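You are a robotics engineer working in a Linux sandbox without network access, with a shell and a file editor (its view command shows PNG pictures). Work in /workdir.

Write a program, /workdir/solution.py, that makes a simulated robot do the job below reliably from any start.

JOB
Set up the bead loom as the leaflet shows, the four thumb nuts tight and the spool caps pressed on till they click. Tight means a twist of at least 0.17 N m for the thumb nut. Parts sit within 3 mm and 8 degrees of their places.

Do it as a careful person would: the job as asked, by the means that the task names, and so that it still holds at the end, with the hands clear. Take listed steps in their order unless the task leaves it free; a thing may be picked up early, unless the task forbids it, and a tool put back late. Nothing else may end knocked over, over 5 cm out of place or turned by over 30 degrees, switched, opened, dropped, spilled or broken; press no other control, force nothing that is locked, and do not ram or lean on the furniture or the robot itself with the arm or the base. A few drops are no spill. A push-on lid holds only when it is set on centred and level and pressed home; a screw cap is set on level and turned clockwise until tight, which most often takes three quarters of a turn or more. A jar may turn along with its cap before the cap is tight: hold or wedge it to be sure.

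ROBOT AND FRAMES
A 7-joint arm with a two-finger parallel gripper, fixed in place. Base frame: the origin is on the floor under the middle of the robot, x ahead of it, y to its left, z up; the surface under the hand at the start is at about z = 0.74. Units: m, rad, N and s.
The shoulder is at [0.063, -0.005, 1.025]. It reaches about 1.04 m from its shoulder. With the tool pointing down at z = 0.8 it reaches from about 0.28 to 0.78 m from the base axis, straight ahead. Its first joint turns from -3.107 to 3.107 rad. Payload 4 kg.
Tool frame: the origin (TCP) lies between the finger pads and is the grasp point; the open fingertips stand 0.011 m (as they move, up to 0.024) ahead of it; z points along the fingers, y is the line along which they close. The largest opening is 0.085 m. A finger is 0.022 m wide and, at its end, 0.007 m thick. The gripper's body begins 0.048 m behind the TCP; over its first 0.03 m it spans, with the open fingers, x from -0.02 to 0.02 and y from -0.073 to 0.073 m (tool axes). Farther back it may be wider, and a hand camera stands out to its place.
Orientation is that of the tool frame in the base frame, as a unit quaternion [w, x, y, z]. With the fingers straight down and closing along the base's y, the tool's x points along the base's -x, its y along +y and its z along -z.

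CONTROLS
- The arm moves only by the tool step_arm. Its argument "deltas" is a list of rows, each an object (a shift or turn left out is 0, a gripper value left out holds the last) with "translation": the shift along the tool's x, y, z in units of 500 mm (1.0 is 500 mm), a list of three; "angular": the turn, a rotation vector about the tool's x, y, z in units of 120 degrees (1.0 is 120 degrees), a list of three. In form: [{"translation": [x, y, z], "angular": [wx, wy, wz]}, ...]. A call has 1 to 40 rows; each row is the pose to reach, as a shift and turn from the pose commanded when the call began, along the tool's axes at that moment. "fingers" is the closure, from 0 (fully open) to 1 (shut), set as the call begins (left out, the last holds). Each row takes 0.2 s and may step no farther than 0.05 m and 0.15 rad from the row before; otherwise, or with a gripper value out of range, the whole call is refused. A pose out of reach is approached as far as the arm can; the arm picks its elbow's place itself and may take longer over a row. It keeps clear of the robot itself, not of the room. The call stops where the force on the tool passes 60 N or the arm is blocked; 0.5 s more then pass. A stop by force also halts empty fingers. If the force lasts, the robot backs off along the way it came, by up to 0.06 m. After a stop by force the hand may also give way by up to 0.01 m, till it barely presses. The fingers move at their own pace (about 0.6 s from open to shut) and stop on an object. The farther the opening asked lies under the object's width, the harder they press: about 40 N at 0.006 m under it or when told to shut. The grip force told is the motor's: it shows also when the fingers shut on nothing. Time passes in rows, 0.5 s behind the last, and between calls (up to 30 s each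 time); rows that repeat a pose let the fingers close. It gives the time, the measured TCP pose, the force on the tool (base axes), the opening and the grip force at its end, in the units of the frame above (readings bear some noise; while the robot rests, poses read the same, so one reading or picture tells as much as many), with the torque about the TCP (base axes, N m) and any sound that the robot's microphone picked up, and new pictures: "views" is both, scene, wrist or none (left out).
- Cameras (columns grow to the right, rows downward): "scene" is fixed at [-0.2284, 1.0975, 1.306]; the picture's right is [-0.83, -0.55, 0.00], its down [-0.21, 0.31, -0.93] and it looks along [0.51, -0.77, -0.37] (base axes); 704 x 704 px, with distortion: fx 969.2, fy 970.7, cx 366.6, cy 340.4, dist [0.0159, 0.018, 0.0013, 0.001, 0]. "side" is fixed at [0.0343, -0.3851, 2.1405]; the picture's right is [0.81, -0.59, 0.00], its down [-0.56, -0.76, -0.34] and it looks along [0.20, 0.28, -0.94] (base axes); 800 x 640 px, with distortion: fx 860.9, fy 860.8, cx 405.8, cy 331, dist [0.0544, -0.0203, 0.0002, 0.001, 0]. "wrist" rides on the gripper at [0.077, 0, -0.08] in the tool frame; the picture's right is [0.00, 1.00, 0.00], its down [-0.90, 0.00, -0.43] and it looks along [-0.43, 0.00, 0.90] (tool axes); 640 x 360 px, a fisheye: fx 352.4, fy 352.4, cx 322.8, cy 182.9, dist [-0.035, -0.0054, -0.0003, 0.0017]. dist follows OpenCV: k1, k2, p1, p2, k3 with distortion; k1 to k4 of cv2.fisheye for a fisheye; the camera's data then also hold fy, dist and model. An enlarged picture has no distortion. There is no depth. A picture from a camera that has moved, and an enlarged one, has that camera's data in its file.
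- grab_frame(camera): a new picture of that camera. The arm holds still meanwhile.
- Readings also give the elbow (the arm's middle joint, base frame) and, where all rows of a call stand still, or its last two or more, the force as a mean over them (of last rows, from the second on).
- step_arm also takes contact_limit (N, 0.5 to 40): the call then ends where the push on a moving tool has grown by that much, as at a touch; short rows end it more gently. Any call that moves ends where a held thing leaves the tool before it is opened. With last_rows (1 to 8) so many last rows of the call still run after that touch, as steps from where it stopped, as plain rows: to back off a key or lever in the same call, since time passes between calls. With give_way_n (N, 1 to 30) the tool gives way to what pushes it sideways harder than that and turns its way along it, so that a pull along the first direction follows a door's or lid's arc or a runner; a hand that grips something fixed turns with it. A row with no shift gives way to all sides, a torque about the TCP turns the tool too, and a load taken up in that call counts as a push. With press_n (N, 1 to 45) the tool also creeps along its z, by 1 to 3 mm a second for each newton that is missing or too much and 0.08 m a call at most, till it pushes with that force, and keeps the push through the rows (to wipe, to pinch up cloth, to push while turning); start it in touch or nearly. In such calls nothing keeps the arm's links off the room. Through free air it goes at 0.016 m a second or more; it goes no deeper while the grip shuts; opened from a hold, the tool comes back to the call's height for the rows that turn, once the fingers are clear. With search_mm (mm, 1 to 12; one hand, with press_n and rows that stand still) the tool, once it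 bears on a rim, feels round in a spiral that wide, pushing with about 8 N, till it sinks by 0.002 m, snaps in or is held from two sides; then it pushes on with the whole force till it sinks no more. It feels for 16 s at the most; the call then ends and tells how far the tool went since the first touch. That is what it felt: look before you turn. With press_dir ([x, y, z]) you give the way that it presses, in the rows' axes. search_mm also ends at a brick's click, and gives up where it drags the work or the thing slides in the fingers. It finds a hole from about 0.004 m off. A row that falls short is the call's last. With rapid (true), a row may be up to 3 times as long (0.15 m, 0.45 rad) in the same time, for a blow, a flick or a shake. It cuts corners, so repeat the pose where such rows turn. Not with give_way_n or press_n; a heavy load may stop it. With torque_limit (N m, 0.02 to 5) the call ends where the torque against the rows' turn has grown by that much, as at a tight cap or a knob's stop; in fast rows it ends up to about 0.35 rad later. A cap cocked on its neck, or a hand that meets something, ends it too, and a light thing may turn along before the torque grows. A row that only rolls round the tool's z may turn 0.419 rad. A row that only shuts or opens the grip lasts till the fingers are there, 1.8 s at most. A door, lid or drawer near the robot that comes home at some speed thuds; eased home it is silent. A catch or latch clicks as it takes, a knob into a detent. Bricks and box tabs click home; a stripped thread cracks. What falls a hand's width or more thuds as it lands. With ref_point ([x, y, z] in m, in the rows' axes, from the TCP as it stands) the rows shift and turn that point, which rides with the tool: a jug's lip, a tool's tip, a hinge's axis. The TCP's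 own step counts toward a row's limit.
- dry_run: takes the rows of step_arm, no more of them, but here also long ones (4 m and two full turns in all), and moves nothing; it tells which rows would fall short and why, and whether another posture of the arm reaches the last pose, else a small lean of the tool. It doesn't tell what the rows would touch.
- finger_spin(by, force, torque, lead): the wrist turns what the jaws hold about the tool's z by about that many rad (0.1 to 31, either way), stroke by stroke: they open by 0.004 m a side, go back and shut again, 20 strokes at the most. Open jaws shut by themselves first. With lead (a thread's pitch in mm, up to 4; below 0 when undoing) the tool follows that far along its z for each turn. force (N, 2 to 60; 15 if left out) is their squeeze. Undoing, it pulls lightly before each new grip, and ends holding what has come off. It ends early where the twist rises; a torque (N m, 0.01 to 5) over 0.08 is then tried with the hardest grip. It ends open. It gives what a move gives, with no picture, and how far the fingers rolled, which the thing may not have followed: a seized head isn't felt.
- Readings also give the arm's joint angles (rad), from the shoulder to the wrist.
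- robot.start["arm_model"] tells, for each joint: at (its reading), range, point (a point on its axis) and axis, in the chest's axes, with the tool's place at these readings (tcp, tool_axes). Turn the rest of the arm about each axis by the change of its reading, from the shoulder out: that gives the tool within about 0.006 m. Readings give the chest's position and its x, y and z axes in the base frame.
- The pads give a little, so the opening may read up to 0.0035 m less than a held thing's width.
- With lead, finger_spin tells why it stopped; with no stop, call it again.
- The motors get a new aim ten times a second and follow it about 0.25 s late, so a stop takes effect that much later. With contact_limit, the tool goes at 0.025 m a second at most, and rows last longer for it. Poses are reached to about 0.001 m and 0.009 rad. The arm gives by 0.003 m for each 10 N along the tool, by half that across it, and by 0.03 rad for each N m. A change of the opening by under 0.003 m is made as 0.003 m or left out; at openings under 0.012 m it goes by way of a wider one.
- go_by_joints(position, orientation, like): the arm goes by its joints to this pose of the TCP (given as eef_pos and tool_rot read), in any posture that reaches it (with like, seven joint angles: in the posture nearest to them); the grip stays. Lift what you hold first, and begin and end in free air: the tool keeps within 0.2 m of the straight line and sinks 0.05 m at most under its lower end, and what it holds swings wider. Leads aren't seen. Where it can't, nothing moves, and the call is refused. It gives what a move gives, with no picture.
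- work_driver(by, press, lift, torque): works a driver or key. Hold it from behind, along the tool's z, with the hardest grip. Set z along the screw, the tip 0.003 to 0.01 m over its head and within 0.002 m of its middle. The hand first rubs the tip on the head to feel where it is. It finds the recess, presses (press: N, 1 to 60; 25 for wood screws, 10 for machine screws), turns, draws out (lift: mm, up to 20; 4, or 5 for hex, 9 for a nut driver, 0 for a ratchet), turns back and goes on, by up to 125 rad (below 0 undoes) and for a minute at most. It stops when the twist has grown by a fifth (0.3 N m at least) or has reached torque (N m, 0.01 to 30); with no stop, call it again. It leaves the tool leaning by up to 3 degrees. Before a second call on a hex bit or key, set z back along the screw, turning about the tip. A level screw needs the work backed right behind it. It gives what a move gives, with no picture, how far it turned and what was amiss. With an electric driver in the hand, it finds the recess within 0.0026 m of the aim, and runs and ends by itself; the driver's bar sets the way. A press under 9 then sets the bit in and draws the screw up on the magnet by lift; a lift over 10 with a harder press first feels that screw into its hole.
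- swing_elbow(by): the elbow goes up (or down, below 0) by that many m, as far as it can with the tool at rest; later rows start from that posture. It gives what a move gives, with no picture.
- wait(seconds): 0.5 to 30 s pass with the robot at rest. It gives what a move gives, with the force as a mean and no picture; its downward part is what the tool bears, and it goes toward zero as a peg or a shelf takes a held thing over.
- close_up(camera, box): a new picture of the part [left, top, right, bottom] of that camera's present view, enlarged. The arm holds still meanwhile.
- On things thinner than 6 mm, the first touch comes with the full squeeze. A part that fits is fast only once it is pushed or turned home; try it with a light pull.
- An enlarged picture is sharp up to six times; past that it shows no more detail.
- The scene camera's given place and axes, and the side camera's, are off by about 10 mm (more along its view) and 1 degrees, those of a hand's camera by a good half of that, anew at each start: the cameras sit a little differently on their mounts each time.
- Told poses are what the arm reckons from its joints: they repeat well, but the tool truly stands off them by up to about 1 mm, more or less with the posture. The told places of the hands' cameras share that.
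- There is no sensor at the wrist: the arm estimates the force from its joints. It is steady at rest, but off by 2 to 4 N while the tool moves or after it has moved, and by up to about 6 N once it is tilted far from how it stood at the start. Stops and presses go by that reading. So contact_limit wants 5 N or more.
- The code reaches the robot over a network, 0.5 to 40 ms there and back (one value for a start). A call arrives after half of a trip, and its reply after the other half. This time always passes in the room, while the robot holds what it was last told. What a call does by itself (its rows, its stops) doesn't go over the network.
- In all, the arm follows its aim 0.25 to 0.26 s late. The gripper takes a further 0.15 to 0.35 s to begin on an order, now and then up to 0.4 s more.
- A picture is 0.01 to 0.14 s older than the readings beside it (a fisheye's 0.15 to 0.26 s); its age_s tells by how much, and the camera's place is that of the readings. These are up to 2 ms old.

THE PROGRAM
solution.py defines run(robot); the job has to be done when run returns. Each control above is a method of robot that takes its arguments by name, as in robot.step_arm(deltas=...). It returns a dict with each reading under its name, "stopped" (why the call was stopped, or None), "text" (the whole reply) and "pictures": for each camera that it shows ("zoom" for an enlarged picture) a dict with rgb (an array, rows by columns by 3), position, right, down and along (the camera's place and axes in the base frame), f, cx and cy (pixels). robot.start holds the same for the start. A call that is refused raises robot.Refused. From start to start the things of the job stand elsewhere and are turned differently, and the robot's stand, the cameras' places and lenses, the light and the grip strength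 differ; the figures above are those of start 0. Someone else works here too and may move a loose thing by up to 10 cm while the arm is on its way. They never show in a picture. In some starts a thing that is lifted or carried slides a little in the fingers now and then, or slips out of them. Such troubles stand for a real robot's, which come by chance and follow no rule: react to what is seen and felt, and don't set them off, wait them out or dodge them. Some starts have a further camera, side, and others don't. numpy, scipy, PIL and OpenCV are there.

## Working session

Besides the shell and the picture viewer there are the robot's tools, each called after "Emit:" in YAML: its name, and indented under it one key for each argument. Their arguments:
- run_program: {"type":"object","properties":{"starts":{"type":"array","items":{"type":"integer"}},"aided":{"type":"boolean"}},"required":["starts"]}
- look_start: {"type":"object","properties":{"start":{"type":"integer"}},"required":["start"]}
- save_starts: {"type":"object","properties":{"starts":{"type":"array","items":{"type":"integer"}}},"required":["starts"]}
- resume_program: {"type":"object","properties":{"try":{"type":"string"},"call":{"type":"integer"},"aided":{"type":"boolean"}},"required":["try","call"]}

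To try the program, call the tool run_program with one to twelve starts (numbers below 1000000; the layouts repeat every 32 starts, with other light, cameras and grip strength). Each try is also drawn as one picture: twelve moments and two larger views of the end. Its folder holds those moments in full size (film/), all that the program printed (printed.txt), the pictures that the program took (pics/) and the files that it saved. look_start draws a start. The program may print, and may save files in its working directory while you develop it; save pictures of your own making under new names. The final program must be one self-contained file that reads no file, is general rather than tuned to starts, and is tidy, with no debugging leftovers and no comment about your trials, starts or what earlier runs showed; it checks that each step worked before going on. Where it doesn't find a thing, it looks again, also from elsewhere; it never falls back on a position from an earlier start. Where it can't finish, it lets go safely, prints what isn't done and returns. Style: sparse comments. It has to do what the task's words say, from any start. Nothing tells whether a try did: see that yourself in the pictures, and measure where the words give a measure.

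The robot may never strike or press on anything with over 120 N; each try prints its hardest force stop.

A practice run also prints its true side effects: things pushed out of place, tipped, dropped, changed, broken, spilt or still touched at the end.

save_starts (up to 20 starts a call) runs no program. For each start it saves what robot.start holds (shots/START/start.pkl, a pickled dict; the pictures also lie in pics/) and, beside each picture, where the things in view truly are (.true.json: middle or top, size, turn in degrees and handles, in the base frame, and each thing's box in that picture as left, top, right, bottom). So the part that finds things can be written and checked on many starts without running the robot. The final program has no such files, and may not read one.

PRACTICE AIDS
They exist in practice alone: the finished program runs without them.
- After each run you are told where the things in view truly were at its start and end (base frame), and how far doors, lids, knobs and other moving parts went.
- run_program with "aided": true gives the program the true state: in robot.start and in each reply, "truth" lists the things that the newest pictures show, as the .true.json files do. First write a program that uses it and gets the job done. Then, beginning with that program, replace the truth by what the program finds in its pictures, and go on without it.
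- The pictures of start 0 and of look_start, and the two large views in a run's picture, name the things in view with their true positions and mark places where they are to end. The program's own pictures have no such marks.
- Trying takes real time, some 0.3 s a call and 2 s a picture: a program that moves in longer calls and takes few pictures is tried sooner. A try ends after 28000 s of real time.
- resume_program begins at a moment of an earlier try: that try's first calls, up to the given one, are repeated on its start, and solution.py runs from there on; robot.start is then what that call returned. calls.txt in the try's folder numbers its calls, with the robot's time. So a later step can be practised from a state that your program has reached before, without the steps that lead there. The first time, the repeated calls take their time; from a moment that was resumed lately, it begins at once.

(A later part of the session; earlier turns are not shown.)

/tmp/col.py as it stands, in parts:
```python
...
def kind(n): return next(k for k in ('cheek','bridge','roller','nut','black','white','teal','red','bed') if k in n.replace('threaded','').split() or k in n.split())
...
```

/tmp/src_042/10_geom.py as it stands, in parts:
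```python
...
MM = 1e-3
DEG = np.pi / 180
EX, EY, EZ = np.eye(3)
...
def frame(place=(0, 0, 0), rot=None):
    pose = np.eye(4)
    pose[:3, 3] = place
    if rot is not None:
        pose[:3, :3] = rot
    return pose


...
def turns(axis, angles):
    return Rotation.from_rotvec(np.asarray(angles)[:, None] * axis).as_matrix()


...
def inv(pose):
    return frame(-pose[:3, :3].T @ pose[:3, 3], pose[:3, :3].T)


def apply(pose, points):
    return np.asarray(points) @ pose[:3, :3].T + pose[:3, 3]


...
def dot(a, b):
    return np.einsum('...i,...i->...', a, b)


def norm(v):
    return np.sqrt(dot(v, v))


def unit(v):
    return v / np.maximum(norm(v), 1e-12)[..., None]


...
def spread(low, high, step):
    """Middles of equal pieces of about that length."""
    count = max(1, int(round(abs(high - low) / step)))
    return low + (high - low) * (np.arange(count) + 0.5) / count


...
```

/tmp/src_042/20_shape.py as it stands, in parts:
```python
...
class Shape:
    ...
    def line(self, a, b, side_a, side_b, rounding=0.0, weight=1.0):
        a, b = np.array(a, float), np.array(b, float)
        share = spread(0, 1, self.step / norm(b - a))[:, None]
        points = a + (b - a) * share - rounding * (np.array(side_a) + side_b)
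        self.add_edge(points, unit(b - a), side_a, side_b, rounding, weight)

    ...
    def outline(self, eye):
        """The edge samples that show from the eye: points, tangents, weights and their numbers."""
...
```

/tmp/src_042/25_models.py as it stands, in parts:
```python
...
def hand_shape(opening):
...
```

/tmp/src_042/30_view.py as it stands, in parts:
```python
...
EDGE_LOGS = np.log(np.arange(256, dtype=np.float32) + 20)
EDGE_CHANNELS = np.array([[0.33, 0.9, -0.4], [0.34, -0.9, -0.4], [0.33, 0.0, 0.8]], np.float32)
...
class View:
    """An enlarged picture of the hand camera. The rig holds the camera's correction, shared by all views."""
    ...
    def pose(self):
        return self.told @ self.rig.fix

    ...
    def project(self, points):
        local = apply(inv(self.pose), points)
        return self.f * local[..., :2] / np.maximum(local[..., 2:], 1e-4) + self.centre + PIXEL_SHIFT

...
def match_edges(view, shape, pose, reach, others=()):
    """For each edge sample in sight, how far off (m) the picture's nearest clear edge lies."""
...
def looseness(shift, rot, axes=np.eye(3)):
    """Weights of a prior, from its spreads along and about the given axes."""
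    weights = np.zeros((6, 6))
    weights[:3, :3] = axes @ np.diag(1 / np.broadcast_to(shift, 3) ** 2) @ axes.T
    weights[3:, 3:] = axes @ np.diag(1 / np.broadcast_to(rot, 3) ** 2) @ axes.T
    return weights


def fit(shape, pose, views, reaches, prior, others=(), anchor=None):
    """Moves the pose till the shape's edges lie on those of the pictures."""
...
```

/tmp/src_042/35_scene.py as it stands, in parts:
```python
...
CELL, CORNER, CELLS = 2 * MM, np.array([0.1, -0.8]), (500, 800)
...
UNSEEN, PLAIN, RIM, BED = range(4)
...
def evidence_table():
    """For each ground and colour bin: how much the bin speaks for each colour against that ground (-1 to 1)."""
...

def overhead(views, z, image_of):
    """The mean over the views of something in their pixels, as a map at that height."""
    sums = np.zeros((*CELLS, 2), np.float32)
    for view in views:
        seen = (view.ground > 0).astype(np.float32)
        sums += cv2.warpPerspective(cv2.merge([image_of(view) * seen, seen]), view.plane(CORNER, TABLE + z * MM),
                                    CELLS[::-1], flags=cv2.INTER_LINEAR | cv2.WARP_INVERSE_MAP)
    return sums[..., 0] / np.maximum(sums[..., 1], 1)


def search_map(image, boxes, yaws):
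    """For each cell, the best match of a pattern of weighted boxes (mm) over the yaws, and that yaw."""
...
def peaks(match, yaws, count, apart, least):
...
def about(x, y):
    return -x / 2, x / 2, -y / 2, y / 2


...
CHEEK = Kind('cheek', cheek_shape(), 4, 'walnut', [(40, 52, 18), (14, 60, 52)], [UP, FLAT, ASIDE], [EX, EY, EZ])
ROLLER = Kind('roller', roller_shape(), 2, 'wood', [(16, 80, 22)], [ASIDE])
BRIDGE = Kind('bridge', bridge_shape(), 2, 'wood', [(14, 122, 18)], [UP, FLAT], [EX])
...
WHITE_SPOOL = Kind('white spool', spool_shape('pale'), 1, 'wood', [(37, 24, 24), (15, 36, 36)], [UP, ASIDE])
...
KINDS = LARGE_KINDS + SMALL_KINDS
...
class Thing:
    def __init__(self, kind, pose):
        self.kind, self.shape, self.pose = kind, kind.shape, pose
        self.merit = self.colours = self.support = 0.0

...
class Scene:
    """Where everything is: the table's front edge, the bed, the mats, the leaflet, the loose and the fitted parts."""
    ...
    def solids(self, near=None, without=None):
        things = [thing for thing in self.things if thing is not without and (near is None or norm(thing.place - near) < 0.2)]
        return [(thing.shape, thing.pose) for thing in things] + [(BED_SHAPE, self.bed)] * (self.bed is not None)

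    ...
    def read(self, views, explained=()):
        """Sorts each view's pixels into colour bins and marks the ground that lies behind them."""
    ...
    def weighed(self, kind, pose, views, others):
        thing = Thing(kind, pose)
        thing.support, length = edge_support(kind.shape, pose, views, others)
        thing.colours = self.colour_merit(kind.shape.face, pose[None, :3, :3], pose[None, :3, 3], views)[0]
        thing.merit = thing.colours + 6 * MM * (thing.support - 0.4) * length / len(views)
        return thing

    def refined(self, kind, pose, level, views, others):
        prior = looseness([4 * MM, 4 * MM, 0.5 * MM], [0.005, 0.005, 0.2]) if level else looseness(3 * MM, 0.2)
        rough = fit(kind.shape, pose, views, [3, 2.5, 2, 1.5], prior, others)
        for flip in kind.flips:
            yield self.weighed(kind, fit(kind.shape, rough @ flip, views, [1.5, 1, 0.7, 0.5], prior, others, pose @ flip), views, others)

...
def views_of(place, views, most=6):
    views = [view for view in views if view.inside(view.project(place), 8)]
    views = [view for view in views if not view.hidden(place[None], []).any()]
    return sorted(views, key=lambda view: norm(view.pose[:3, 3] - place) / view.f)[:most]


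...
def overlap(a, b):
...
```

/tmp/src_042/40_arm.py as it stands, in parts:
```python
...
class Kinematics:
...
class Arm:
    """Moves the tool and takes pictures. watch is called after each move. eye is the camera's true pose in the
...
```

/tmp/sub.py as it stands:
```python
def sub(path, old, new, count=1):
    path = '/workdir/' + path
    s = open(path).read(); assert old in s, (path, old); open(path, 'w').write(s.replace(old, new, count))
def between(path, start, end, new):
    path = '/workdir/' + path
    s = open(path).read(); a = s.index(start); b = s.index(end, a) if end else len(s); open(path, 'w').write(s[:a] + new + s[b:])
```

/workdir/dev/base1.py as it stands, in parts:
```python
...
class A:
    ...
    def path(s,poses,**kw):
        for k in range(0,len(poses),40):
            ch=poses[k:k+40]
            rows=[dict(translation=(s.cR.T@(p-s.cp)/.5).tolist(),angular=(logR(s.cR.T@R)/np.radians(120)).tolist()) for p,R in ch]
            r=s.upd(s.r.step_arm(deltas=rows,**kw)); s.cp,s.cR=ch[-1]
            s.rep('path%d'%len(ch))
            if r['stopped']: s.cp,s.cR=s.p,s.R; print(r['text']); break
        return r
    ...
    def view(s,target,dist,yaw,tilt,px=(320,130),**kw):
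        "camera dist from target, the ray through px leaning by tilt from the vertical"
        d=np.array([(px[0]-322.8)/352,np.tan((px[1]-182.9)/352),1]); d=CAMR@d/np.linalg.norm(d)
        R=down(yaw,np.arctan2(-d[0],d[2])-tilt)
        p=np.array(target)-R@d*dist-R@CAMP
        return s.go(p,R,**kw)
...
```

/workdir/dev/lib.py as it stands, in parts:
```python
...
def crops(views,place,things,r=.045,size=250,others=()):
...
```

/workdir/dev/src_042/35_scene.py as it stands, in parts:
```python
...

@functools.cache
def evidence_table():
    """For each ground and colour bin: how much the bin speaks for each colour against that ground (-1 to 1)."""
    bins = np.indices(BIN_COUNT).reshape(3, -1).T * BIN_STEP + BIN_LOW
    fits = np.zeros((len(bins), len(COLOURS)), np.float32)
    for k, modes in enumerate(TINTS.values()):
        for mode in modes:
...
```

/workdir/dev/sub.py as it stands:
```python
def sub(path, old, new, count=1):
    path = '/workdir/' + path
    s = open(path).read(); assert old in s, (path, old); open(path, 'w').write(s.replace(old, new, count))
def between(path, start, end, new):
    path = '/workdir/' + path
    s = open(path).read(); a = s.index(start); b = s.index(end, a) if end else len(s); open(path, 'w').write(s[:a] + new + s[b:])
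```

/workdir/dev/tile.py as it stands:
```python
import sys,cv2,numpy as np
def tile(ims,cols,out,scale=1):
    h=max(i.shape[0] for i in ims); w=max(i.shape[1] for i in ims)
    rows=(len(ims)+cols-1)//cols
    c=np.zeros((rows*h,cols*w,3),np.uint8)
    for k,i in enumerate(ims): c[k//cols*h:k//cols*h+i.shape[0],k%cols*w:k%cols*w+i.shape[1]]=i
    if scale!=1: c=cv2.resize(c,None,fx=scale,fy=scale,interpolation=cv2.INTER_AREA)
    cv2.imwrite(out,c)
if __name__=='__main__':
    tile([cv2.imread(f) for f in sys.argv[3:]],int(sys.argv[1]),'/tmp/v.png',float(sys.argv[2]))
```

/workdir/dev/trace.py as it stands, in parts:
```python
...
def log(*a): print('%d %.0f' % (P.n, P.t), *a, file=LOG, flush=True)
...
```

```bash
cd /workdir; cat >> dev/lib.py <<'E'
import json, zlib, re
def surveys_of(folder):
    return [int(l.split()[0]) for l in open(f'/workdir/runs/{folder}/log.txt') if ' survey n ' in l]
def run_state(folder, n):
    d = pickle.loads(zlib.decompress(open(f'/workdir/runs/{folder}/state{n:04d}.pkl', 'rb').read())); K = {k.name: k for k in KINDS}
    kin = Kinematics.__new__(Kinematics); kin.__dict__ = d['kin']
    arm = Arm.__new__(Arm); arm.__dict__ = dict(d['arm'], kinematics=kin)
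    s = Scene.__new__(Scene); s.__dict__ = dict(d['scene'], evidence=evidence_table(), mats=[], loose=[Thing(K[n], p) for n, p in d['loose']], fitted=[(K[n], p) for n, p in d['fitted']])
    for t, v in zip(s.loose, d['sups']): t.support = v
    return arm, s
def run_view(folder, n, arm, opening=0.085):
    base = f'/workdir/runs/{folder}/pics/{n:03d}_zoom'
    v = View(dict(json.load(open(base + '.json')), rgb=cv2.imread(base + '.png')[..., ::-1].copy()), arm); v.hand = hand_shape(opening); v.n = n
    return v
def run_survey(folder, n):
    """arm, scene, wide views, bed views of the survey that ended at call n"""
    arm, s = run_state(folder, n)
    calls = [(int(l.split()[0]), l.split()[-1]) for l in open(f'/workdir/runs/{folder}/calls.txt') if l[0].isdigit()]
    shots = [c for c, name in calls if name == 'close_up' and c <= n]
    pairs = []
    while len(shots) > 1 and shots[-1] - shots[-2] == 1 and len(pairs) < 36: pairs = shots[-2:] + pairs; shots = shots[:-2]
    views = [run_view(folder, c, arm) for c in pairs]
    fs = [round(v.f) for v in views]; first = max(k for k in range(len(views)) if abs(fs[k] - fs[0]) < 3 or k < 24) if 0 else 24
    return arm, s, views[:24], views[24:]
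E
cat > /tmp/l.py <<'E'
exec(open('/workdir/dev/lib.py').read())
cases = {53: (.463, -.005, .776), 54: (.53, .199, .775), 55: (.59, -.035, .78), 56: (.476, -.035, .772), 57: (.401, -.081, .78), 59: (.739, .143, .765)}
rows = []
for s, place in cases.items():
    f = f'043_start{s}'; n = surveys_of(f)[-1]
    arm, S, wide, near = run_survey(f, n); place = np.array(place)
    print(s, n, len(wide), len(near), [round(v.f) for v in (wide[0], wide[-1], near[0])], [(t.kind.name, (t.place * 1e3).round()) for t in S.loose if norm(t.place - place) < .08])
    vs = views_of(place, wide + near, 6)
    rows.append(crops(vs, place, [t for t in S.loose if norm(t.place - place) < .06], r=.075, size=270, others=S.solids()[-1:]))
cv2.imwrite('/tmp/v.png', np.vstack(rows))
E
python3 /tmp/l.py
```

```text
Traceback (most recent call last):
  File "/tmp/l.py", line 6, in <module>
    arm, S, wide, near = run_survey(f, n); place = np.array(place)
                         ~~~~~~~~~~^^^^^^
  File "<string>", line 77, in run_survey
  File "<string>", line 68, in run_view
FileNotFoundError: [Errno 2] No such file or directory: '/workdir/runs/043_start53/pics/1690_zoom.json'
```

```bash
cd /workdir/runs; ls 043_start53/pics | grep json | sort -n | sed -n '1,6p;$p'; grep -c close_up 043_start53/calls.txt; ls 043_start53/pics | grep -c zoom.json
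```

```text
000_scene.json
000_side.json
000_wrist.json
006_zoom.json
007_zoom.json
009_zoom.json
1801_zoom.json
893
893
```

```bash
cd /workdir; python3 - <<'E'
exec(open('/workdir/dev/sub.py').read())
sub('dev/lib.py', "    base = f'/workdir/runs/{folder}/pics/{n:03d}_zoom'\n", "    base = shot_files(folder)[n]\n")
sub('dev/lib.py', "def run_view(", """@functools.cache
def shot_files(folder):
    calls = [int(l.split()[0]) for l in open(f'/workdir/runs/{folder}/calls.txt') if l.split()[-1] == 'close_up']
    files = sorted(glob.glob(f'/workdir/runs/{folder}/pics/*_zoom.json'), key=lambda f: int(os.path.basename(f).split('_')[0]))
    return dict(zip(calls, [f[:-5] for f in files]))
def run_view(""")
sub('dev/lib.py', "    fs = [round(v.f) for v in views]; first = max(k for k in range(len(views)) if abs(fs[k] - fs[0]) < 3 or k < 24) if 0 else 24\n", "    while abs(views[0].pose[2, 3] - views[10].pose[2, 3]) > .004: views = views[1:]\n")
E
python3 /tmp/l.py
```

```text
53 1731 24 12 [595, 594, 655] [('thumb nut', array([459., -34., 771.])), ('thumb nut', array([463.,  -5., 775.]))]
54 1168 24 12 [595, 594, 655] []
55 1816 24 12 [595, 594, 655] []
56 1233 24 12 [595, 594, 655] []
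57 1922 24 12 [595, 594, 655] []
59 1482 24 12 [595, 594, 655] []
```

View /tmp/v.png

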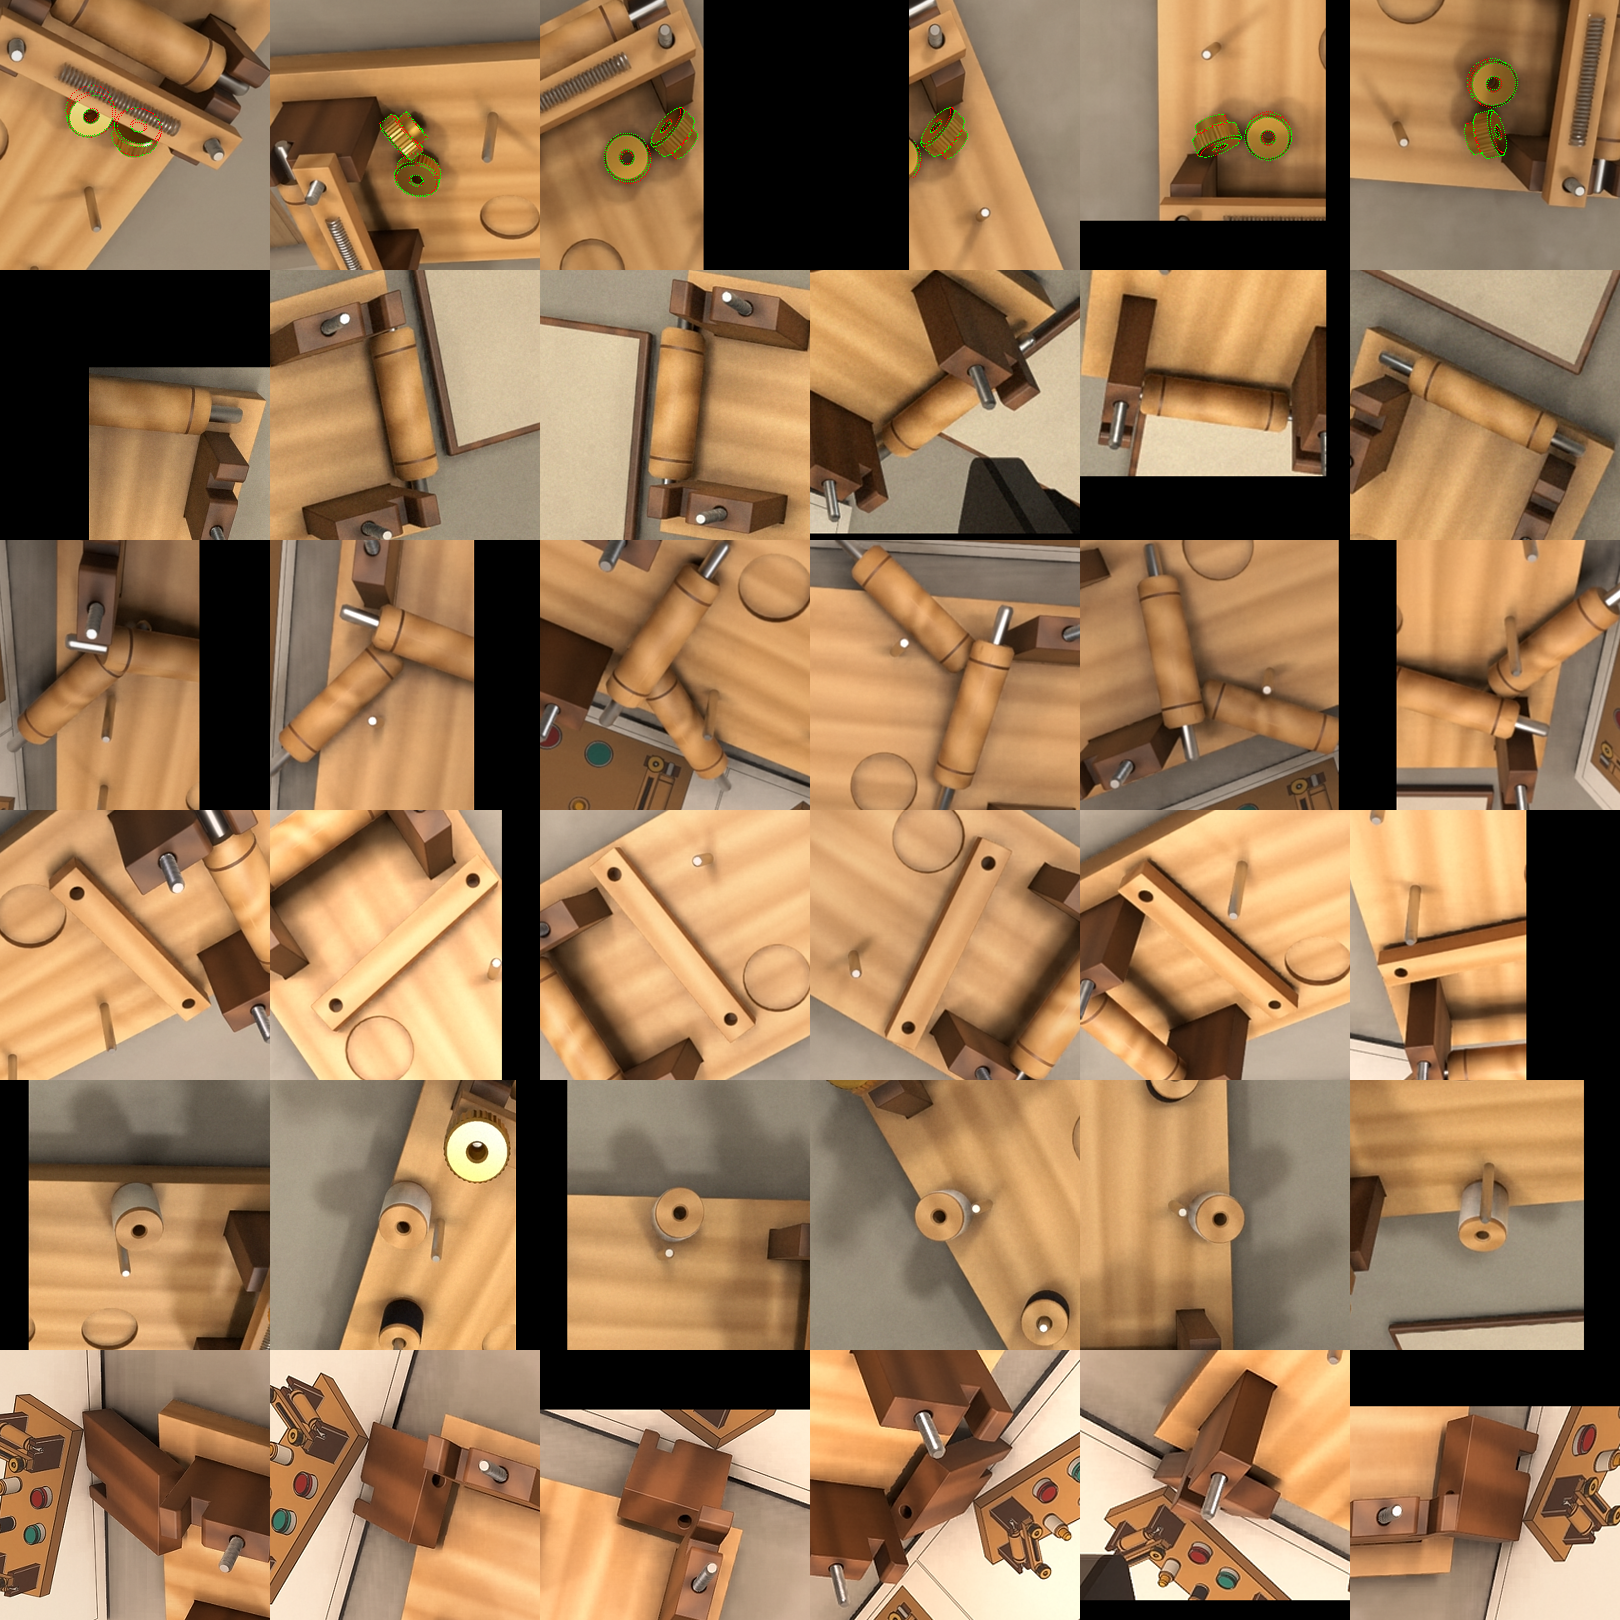

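```bash
cd /workdir; cat > src/37_hunt.py <<'E'


# ---------------------------------------------------------------- finding a fallen part by its edges

WAYS, MARGIN = 8, 128
NEARBY = np.array(list(itertools.product(np.arange(-24, 25, 3), np.arange(-24, 25, 3), np.arange(-22, 60, 5)))) * MM


def way_of(x, y):
    return np.rint(np.arctan2(y, x) * WAYS / np.pi).astype(int) % WAYS


def strange_edges(view, solids):
    """The picture's sharp edges that no known thing explains: for each pixel the way that it faces, or -1."""
    channels = cv2.GaussianBlur(cv2.LUT(view.rgb, EDGE_LOGS) @ EDGE_CHANNELS, (0, 0), 1.1)
    dx, dy = (cv2.Sobel(channels, cv2.CV_32F, *order) * 125 for order in ((1, 0), (0, 1)))
    edges = cv2.Canny(dx.astype(np.int16), dy.astype(np.int16), 12, 26, L2gradient=True) * (view.ground > 0)
    for shape, pose in solids:
        match = match_edges(view, shape, pose, MM, [solid for solid in solids if solid[1] is not pose])
        for pixel, normal in zip(match['pixels'], match['normals']) if match else []:
            half = normal[::-1] * [1, -1] * shape.step * MM / match['pixel'] / 2
            cv2.line(edges, *(np.rint(pixel + side * half).astype(int).tolist() for side in (-1, 1)), 0, 4)
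    ways = way_of(dot(dx, dx) - dot(dy, dy), 2 * dot(dx, dy))
    return edges, dx, dy
E
cat > /tmp/l.py <<'E'
exec(open('/workdir/dev/lib.py').read())
cases = {54: (.53, .199, .775), 55: (.59, -.035, .78), 56: (.476, -.035, .772), 57: (.401, -.081, .78), 59: (.739, .143, .765)}
rows = []
for s, place in cases.items():
    f = f'043_start{s}'; n = surveys_of(f)[-1]
    arm, S, wide, near = run_survey(f, n); place = np.array(place)
    vs = views_of(place, wide + near, 3); S.read(vs, S.things); r = []
    for v in vs:
        e = strange_edges(v, S.solids())[0]; im = (v.rgb[..., ::-1] * .6).astype(np.uint8); im[e > 0] = (0, 255, 0); r.append(cv2.resize(im, (400, 400), interpolation=cv2.INTER_AREA))
    rows.append(np.vstack(r))
cv2.imwrite('/tmp/v.png', np.hstack(rows))
E
python3 /tmp/l.py
```

```text
(no output)
```

View /tmp/v.png

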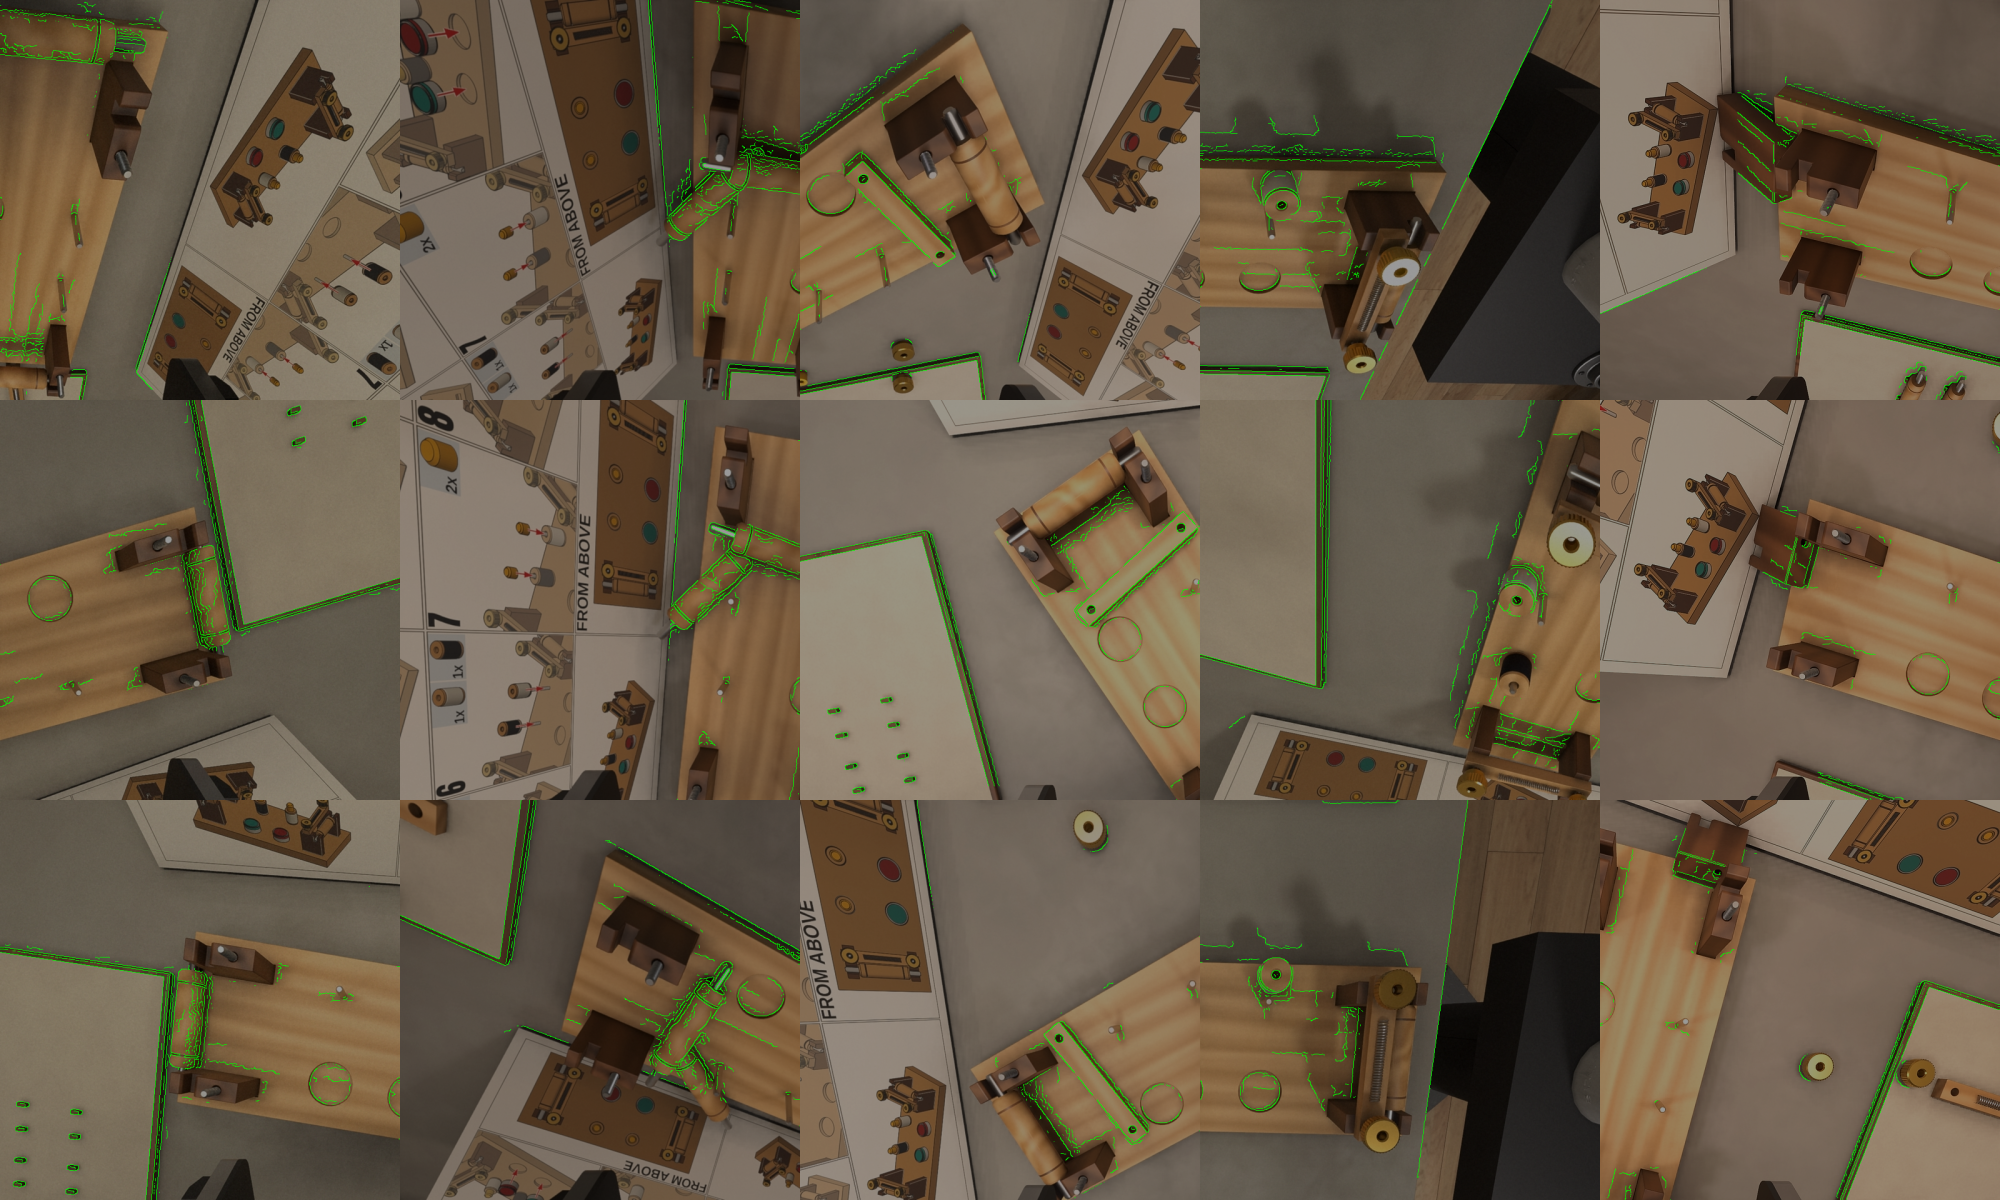

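```bash
cd /workdir; cat > src/37_hunt.py <<'E'


# ---------------------------------------------------------------- finding a fallen part by its edges

WAYS, MARGIN = 8, 160
NEARBY = np.array(list(itertools.product(np.arange(-24, 25, 3), np.arange(-24, 25, 3), np.arange(-18, 70, 5)))) * MM


def way_of(directions):
    return np.rint(np.arctan2(directions[..., 1], directions[..., 0]) * WAYS / np.pi).astype(int) % WAYS


def slopes(image, blur):
    image = cv2.GaussianBlur(image, (0, 0), blur)
    return np.stack([cv2.Sobel(image, cv2.CV_32F, *order) / 8 for order in ((1, 0), (0, 1))], -1)


def strange_edges(view, solids):
    """For each pixel on a sharp edge that no known thing explains, the way that the edge runs; else -1."""
    channels = cv2.LUT(view.rgb, EDGE_LOGS) @ EDGE_CHANNELS
    fine, coarse = (slopes(channels, blur) for blur in (1.1, 3.0))
    sharpness = (norm(fine) - 1.15 * norm(coarse)).max(-1).clip(0)
    across = unit(np.take_along_axis(fine, norm(fine).argmax(-1)[..., None, None], 2)[:, :, 0])
    dx, dy = (np.int16(across[..., k] * sharpness * 4000) for k in (0, 1))
    edges = cv2.Canny(dx, dy, 24, 48, L2gradient=True) * (view.ground > UNSEEN)
    for shape, pose in solids:
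        match = match_edges(view, shape, pose, MM, [solid for solid in solids if solid[1] is not pose])
        for pixel, normal in zip(match['pixels'], match['normals']) if match else []:
            half = normal[::-1] * [1, -1] * shape.step * MM / match['pixel'] / 2
            cv2.line(edges, *(np.rint(pixel + side * half).astype(int).tolist() for side in (-1, 1)), 0, 4)
    return np.where(edges > 0, way_of(across[..., ::-1] * [1, -1]), -1).astype(np.int8)


def nearness(view, ways, reach):
    """For each way and each second pixel, how near (in a byte) an edge of that way lies. Hidden places get a little."""
    maps = []
    for way in range(WAYS):
        exact, loose = (cv2.distanceTransform(np.uint8(~edges), cv2.DIST_L2, 3)[::2, ::2] / reach
                        for edges in (ways == way, (ways >= 0) & ((ways - way + 1) % WAYS < 3)))
        maps.append(np.where(view.ground[::2, ::2] > UNSEEN, 0.4 * np.exp(-0.5 * exact ** 2) + 0.6 * np.exp(-0.5 * loose ** 2), 0.25))
    maps = np.array(maps) - 0.4 * np.mean(maps, 0) + 0.1
    return np.pad(np.uint8(np.clip(200 * maps, 0, 255)), [(0, 0)] + [(MARGIN, MARGIN)] * 2, constant_values=50)


def tumbles(kind, random):
    """Random attitudes: those that the kind can rest in, level or leaning."""
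    count = 350 if kind.turned else 1200
    rests = random.choice([attitude @ flip[:3, :3] for attitude in kind.attitudes for flip in kind.flips], count)
    leans = random.normal(size=(count, 3)) * [1, 1, 0] * random.choice([0, 10 * DEG, 25 * DEG, 25 * DEG], (count, 1))
    return turns(leans, np.ones(count)) @ turns(EZ, random.uniform(0, 2 * np.pi, count)) @ rests


def rough_poses(kind, near, edges, random):
    """Poses round a place, the likeliest first."""
    shape, places, tables = kind.shape, near + NEARBY, {}
    for view, ways in edges.items():
        table = nearness(view, ways, 2.2 * MM * view.f / norm(view.pose[:3, 3] - near))
        tables[view] = table, np.rint((view.project(places) - view.project(near)) / 2).astype(np.int32) @ np.int32([1, table.shape[2]])
    found = []
    for rot in tumbles(kind, random):
        pose, merits = frame(near, rot), 0
        for view, (table, shifts) in tables.items():
            points, tangents, weights, _ = shape.outline(apply(inv(pose), view.pose[:3, 3]))
            some = np.searchsorted(np.cumsum(weights), spread(0, weights.sum(), weights.sum() / 36))
            pixels, ahead = (view.project(apply(pose, points[some] + step * tangents[some])) for step in (0, MM))
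            columns, rows = np.rint(pixels / 2 + MARGIN).astype(int).T
            index = np.ravel_multi_index((way_of(ahead - pixels), rows, columns), table.shape, mode='clip').astype(np.int32)
            merits = merits + table.take(index[:, None] + shifts, mode='clip').sum(0, dtype=np.int32)
        found.append((merits.max(), frame(places[merits.argmax()], rot)))
    return [pose for _, pose in sorted(found, key=lambda pair: -pair[0])]


def hunt(scene, kind, views):
    """The part of that kind in any attitude, also where it has the colour of the ground; or None."""
    scene.read(views, scene.things)
    edges = {view: strange_edges(view, scene.solids()) for view in views}
    density = overhead(views, 25, lambda view: cv2.blur(np.float32((edges[view] >= 0) & (view.ground != RIM)), (5, 5)))
    density = cv2.GaussianBlur(density * (scene.cloth == 0), (0, 0), 9 * MM / CELL)
    found = []
    for seed, _ in peaks(density, 0 * density, 8, 0.03, 0.2 * density.max()):
        near = seed[:3, 3] + 25 * MM * EZ
        close, others = views_of(near, views, 8), scene.solids(near)
        poses = rough_poses(kind, near, {view: edges[view] for view in close}, scene.random)[:16] if close else []
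        things = [scene.weighed(kind, fit(kind.shape, pose, close, [4, 3, 2, 1.5, 1], looseness(5 * MM, 0.3), others), close, others) for pose in poses]
        for thing in sorted(things, key=lambda thing: -thing.support)[:3]:
            found += scene.refined(kind, thing.pose, False, close, others)
        print('  seed', (near * 1e3).round(), '%.3f' % _, [('%.2f' % t.support) for t in things])
        found = [thing for thing in found if not any(overlap(thing, other) for other in scene.things)]
        if any(thing.support > 0.6 for thing in found):
            break
    return max((thing for thing in found if thing.support > 0.42), key=lambda thing: thing.support, default=None)
E
cat > /tmp/l.py <<'E'
exec(open('/workdir/dev/lib.py').read())
import time
cases = [(54, ROLLER, -1, (.53, .199, .775)), (55, ROLLER, -1, (.59, -.035, .78)), (56, BRIDGE, -1, (.476, -.035, .772)), (57, WHITE_SPOOL, -1, (.401, -.081, .78)), (59, CHEEK, -1, (.739, .143, .765)), (55, CHEEK, 2, (.58, .06, .78))]
rows = []
for s, kind, which, place in cases:
    f = f'043_start{s}'; n = surveys_of(f)[which]
    arm, S, wide, near = run_survey(f, n); place = np.array(place); t0 = time.time()
    t = hunt(S, kind, wide + near)
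    print(s, kind.name, place, t and ((t.place * 1e3).round(), '%.2f' % t.support, 'col %.2f' % (t.colours / t.shape.radius ** 2)), '%.0f s' % (time.time() - t0))
    at = t.place if t else place
    rows.append(crops(views_of(at, wide + near, 6), at, [t] if t else [], r=.075, size=230, others=S.solids()))
cv2.imwrite('/tmp/v.png', np.vstack(rows))
E
python3 /tmp/l.py
```

```text
  seed [ 996. -654.  765.] 0.148 ['0.16', '0.41', '0.16', '0.12', '0.12', '0.12', '0.16', '0.17', '0.07', '0.11', '0.09', '0.31', '0.34', '0.28', '0.08', '0.18']
  seed [484. 202. 765.] 0.139 ['0.22', '0.22', '0.20', '0.24', '0.19', '0.22', '0.22', '0.19', '0.19', '0.20', '0.22', '0.19', '0.22', '0.20', '0.18', '0.18']
  seed [574. 194. 765.] 0.129 ['0.21', '0.18', '0.26', '0.19', '0.16', '0.18', '0.16', '0.24', '0.28', '0.23', '0.28', '0.20', '0.17', '0.19', '0.21', '0.21']
  seed [ 256. -658.  765.] 0.126 ['0.22', '0.12', '0.24', '0.08', '0.04', '0.12', '0.13', '0.04', '0.18', '0.04', '0.06', '0.06', '0.17', '0.04', '0.04', '0.16']
  seed [1008. -626.  765.] 0.125 ['0.30', '0.11', '0.15', '0.36', '0.40', '0.19', '0.25', '0.45', '0.15', '0.17', '0.08', '0.45', '0.13', '0.15', '0.23', '0.15']
  seed [ 408. -672.  765.] 0.114 ['0.18', '0.06', '0.16', '0.10', '0.10', '0.14', '0.17', '0.09', '0.12', '0.14', '0.09', '0.19', '0.19', '0.17', '0.08', '0.18']
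  seed [706. 248. 765.] 0.114 ['0.12', '0.10', '0.13', '0.12', '0.13', '0.16', '0.12', '0.17', '0.13', '0.11', '0.08', '0.13', '0.12', '0.14', '0.10', '0.12']
  seed [1012.  614.  765.] 0.114 ['0.19', '0.13', '0.08', '0.20', '0.21', '0.22', '0.20', '0.17', '0.12', '0.24', '0.12', '0.22', '0.05', '0.21', '0.18', '0.12']
54 roller [0.53  0.199 0.775] (array([ 984., -633.,  798.]), '0.44', 'col -0.08') 19 s
  seed [528. -44. 765.] 0.138 ['0.25', '0.20', '0.18', '0.19', '0.24', '0.16', '0.18', '0.24', '0.19', '0.21', '0.17', '0.21', '0.14', '0.14', '0.16', '0.18']
  seed [604. -48. 765.] 0.136 ['0.24', '0.18', '0.22', '0.16', '0.13', '0.22', '0.21', '0.22', '0.21', '0.20', '0.19', '0.21', '0.22', '0.23', '0.19', '0.18']
  seed [650.  12. 765.] 0.116 ['0.30', '0.36', '0.34', '0.26', '0.33', '0.27', '0.24', '0.20', '0.22', '0.28', '0.28', '0.25', '0.32', '0.19', '0.30', '0.34']
  seed [1002.  438.  765.] 0.113 ['0.38', '0.08', '0.34', '0.23', '0.08', '0.03', '0.09', '0.29', '0.25', '0.11', '0.08', '0.14', '0.07', '0.09', '0.11', '0.27']
  seed [1002.  504.  765.] 0.107 ['0.07', '0.14', '0.12', '0.13', '0.18', '0.09', '0.06', '0.20', '0.09', '0.06', '0.12', '0.09', '0.10', '0.14', '0.14', '0.14']
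  seed [710. 248. 765.] 0.094 ['0.08', '0.10', '0.10', '0.11', '0.11', '0.09', '0.11', '0.09', '0.09', '0.10', '0.11', '0.11', '0.11', '0.11', '0.08', '0.11']
  seed [1010. -222.  765.] 0.090 ['0.06', '0.04', '0.09', '0.07', '0.05', '0.09', '0.10', '0.07', '0.06', '0.07', '0.06', '0.09', '0.03', '0.06', '0.13', '0.03']
  seed [1004.  558.  765.] 0.090 ['0.08', '0.09', '0.08', '0.11', '0.24', '0.08', '0.21', '0.10', '0.10', '0.07', '0.06', '0.23', '0.07', '0.24', '0.21', '0.21']
55 roller [ 0.59  -0.035  0.78 ] None 24 s
  seed [448.  10. 765.] 0.122 ['0.29', '0.35', '0.29', '0.28', '0.30', '0.33', '0.28', '0.26', '0.27', '0.25', '0.25', '0.25', '0.25', '0.30', '0.25', '0.19']
  seed [792.  34. 765.] 0.121 ['0.17', '0.15', '0.14', '0.10', '0.16', '0.14', '0.12', '0.09', '0.10', '0.12', '0.09', '0.11', '0.14', '0.11', '0.10', '0.09']
  seed [504. -78. 765.] 0.112 ['0.31', '0.31', '0.30', '0.27', '0.23', '0.29', '0.23', '0.20', '0.21', '0.27', '0.25', '0.27', '0.24', '0.28', '0.16', '0.21']
  seed [ 738. -324.  765.] 0.097 ['0.16', '0.17', '0.17', '0.16', '0.12', '0.21', '0.16', '0.19', '0.16', '0.13', '0.18', '0.14', '0.14', '0.13', '0.14', '0.17']
  seed [468. -14. 765.] 0.090 ['0.47', '0.48', '0.49', '0.47', '0.47', '0.44', '0.46', '0.48', '0.47', '0.39', '0.47', '0.22', '0.40', '0.30', '0.31', '0.46']
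  seed [482. -42. 765.] 0.087 ['0.59', '0.57', '0.58', '0.47', '0.56', '0.59', '0.35', '0.50', '0.35', '0.40', '0.53', '0.43', '0.37', '0.37', '0.39', '0.30']
56 bridge [ 0.476 -0.035  0.772] (array([476., -35., 774.]), '0.66', 'col -0.02') 44 s
  seed [ 720. -302.  765.] 0.116 ['0.17', '0.16', '0.18', '0.17', '0.16', '0.15', '0.17', '0.19', '0.15', '0.14', '0.16', '0.19', '0.15', '0.13', '0.14', '0.08']
  seed [1000. -528.  765.] 0.116 ['0.18', '0.16', '0.19', '0.16', '0.12', '0.15', '0.20', '0.07', '0.26', '0.07', '0.14', '0.30', '0.07', '0.31', '0.28', '0.20']
  seed [398. -74. 765.] 0.111 ['0.66', '0.66', '0.66', '0.66', '0.66', '0.61', '0.66', '0.66', '0.66', '0.66', '0.66', '0.66', '0.66', '0.66', '0.66', '0.66']
57 white spool [ 0.401 -0.081  0.78 ] (array([400., -81., 780.]), '0.66', 'col -0.11') 12 s
  seed [586. 630. 765.] 0.103 ['0.20', '0.15', '0.20', '0.17', '0.16', '0.14', '0.22', '0.16', '0.13', '0.19', '0.17', '0.21', '0.18', '0.14', '0.19', '0.19']
  seed [720. 132. 765.] 0.100 ['0.53', '0.21', '0.21', '0.19', '0.23', '0.25', '0.18', '0.24', '0.24', '0.19', '0.24', '0.22', '0.20', '0.19', '0.22', '0.22']
59 cheek [0.739 0.143 0.765] (array([740., 143., 764.]), '0.66', 'col -0.05') 17 s
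  seed [570.  16. 765.] 0.098 ['0.73', '0.73', '0.73', '0.73', '0.70', '0.70', '0.73', '0.69', '0.62', '0.70', '0.42', '0.42', '0.38', '0.43', '0.51', '0.39']
55 cheek [0.58 0.06 0.78] (array([574.,  31., 794.]), '0.73', 'col 0.02') 13 s
```

```bash
cd /workdir; python3 - <<'E'
exec(open('/workdir/dev/sub.py').read())
sub('src/35_scene.py', "def overhead(views, z, image_of):", "def overhead(views, z, image_of, fewest=1):")
sub('src/35_scene.py', "np.maximum(sums[..., 1], 1)", "np.maximum(sums[..., 1], fewest)")
sub('src/37_hunt.py', "NEARBY = np.array(list(itertools.product(np.arange(-24, 25, 3), np.arange(-24, 25, 3), np.arange(-18, 70, 5)))) * MM",
 "NEARBY = np.array(list(itertools.product(np.arange(-27, 28, 3), np.arange(-27, 28, 3), np.arange(-18, 70, 5)))) * MM")
between('src/37_hunt.py', "    density = overhead(", None, '''    density = overhead(views, 30, lambda view: cv2.blur(np.float32((edges[view] >= 0) & (view.ground != RIM)), (9, 9)), 6)
    width, _, length = np.sort(kind.shape.high - kind.shape.low) / MM
    matches = search_map(np.sqrt(density * (scene.cloth == 0)), [(*about(length, width + 8), 1)], np.arange(0, np.pi, 12 * DEG))
    found = []
    for seed, _ in peaks(*matches, 8, 0.035, 0.3 * matches[0].max()):
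        near = seed[:3, 3] + 25 * MM * EZ
        close, others = views_of(near, views, 8), scene.solids(near)
        if len(close) < 2:
            continue
        poses = rough_poses(kind, near, {view: edges[view] for view in close}, scene.random)[:16]
        poses = [fit(kind.shape, pose, close, [4, 3, 2, 1.5, 1], looseness(5 * MM, 0.3), others) for pose in poses]
        things = sorted((scene.weighed(kind, pose, close, others) for pose in poses), key=lambda thing: -thing.edges)
        found += [better for thing in things[:3] for better in scene.refined(kind, thing.pose, False, close, others)
                  if better.support > 0.42 and not any(overlap(better, other) for other in scene.things)]
        print('  seed', (near * 1e3).round(), '%.3f' % _, [('%.2f/%.1f' % (t.support, t.edges / kind.shape.radius)) for t in things[:3] + found[-2:]])
        if any(thing.support > 0.6 for thing in found):
            break
    return max(found, key=lambda thing: thing.edges, default=None)
''')
sub('src/35_scene.py', "        thing.merit = thing.colours + 6 * MM * (thing.support - 0.4) * length / len(views)\n", "        thing.edges = (thing.support - 0.4) * length / len(views)\n        thing.merit = thing.colours + 6 * MM * thing.edges\n")
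sub('src/35_scene.py', "self.merit = self.colours = self.support = 0.0", "self.merit = self.colours = self.edges = self.support = 0.0")
sub('src/37_hunt.py', "key=lambda thing: -thing.edges)", "key=lambda thing: -thing.support)")
E
python3 /tmp/l.py
```

```text
  seed [524. 200. 765.] 0.270 ['0.53/0.6', '0.53/0.6', '0.53/0.6', '0.54/0.7', '0.53/0.6']
  seed [558. 196. 765.] 0.228 ['0.59/1.0', '0.54/0.8', '0.51/0.6', '0.61/1.1', '0.57/0.9']
54 roller [0.53  0.199 0.775] (array([531., 198., 774.]), '0.61', 'col 0.03') 14 s
  seed [570. -48. 765.] 0.309 ['0.46/0.3', '0.38/-0.1', '0.36/-0.2', '0.49/0.4', '0.43/0.2']
  seed [618. -26. 765.] 0.308 ['0.51/0.7', '0.47/0.4', '0.37/-0.2', '0.54/0.8', '0.51/0.7']
  seed [604. -58. 765.] 0.253 ['0.35/-0.3', '0.32/-0.5', '0.30/-0.6', '0.54/0.8', '0.51/0.7']
  seed [638.   2. 765.] 0.246 ['0.53/0.7', '0.53/0.7', '0.51/0.6', '0.54/0.8', '0.54/0.8']
  seed [536. -46. 765.] 0.236 ['0.36/-0.2', '0.30/-0.5', '0.30/-0.6', '0.54/0.8', '0.54/0.8']
  seed [630. -80. 765.] 0.218 ['0.23/-0.5', '0.20/-0.7', '0.19/-0.7', '0.54/0.8', '0.54/0.8']
  seed [644. -48. 765.] 0.206 ['0.34/-0.3', '0.33/-0.4', '0.31/-0.5', '0.46/0.3', '0.49/0.5']
  seed [514. -20. 765.] 0.192 ['0.26/-0.5', '0.25/-0.7', '0.25/-0.7', '0.46/0.3', '0.49/0.5']
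55 roller [ 0.59  -0.035  0.78 ] (array([625., -16., 775.]), '0.54', 'col -0.01') 32 s
  seed [474. -32. 765.] 0.312 ['0.52/0.8', '0.51/0.6', '0.51/0.6', '0.66/1.4', '0.62/1.5']
56 bridge [ 0.476 -0.035  0.772] (array([476., -35., 774.]), '0.62', 'col -0.02') 11 s
  seed [400. -82. 765.] 0.338 ['0.65/3.4', '0.65/3.4', '0.65/3.4', '0.66/3.5', '0.66/3.5']
57 white spool [ 0.401 -0.081  0.78 ] (array([400., -81., 780.]), '0.66', 'col -0.11') 7 s
  seed [720. 144. 765.] 0.276 ['0.48/0.6', '0.32/-0.5', '0.31/-0.3', '0.52/0.9', '0.48/0.5']
59 cheek [0.739 0.143 0.765] (array([740., 143., 764.]), '0.66', 'col -0.05') 11 s
  seed [574.  30. 765.] 0.333 ['0.77/2.1', '0.77/2.1', '0.77/2.1', '0.69/1.4', '0.59/1.1']
55 cheek [0.58 0.06 0.78] (array([575.,  30., 795.]), '0.77', 'col -0.02') 11 s
```

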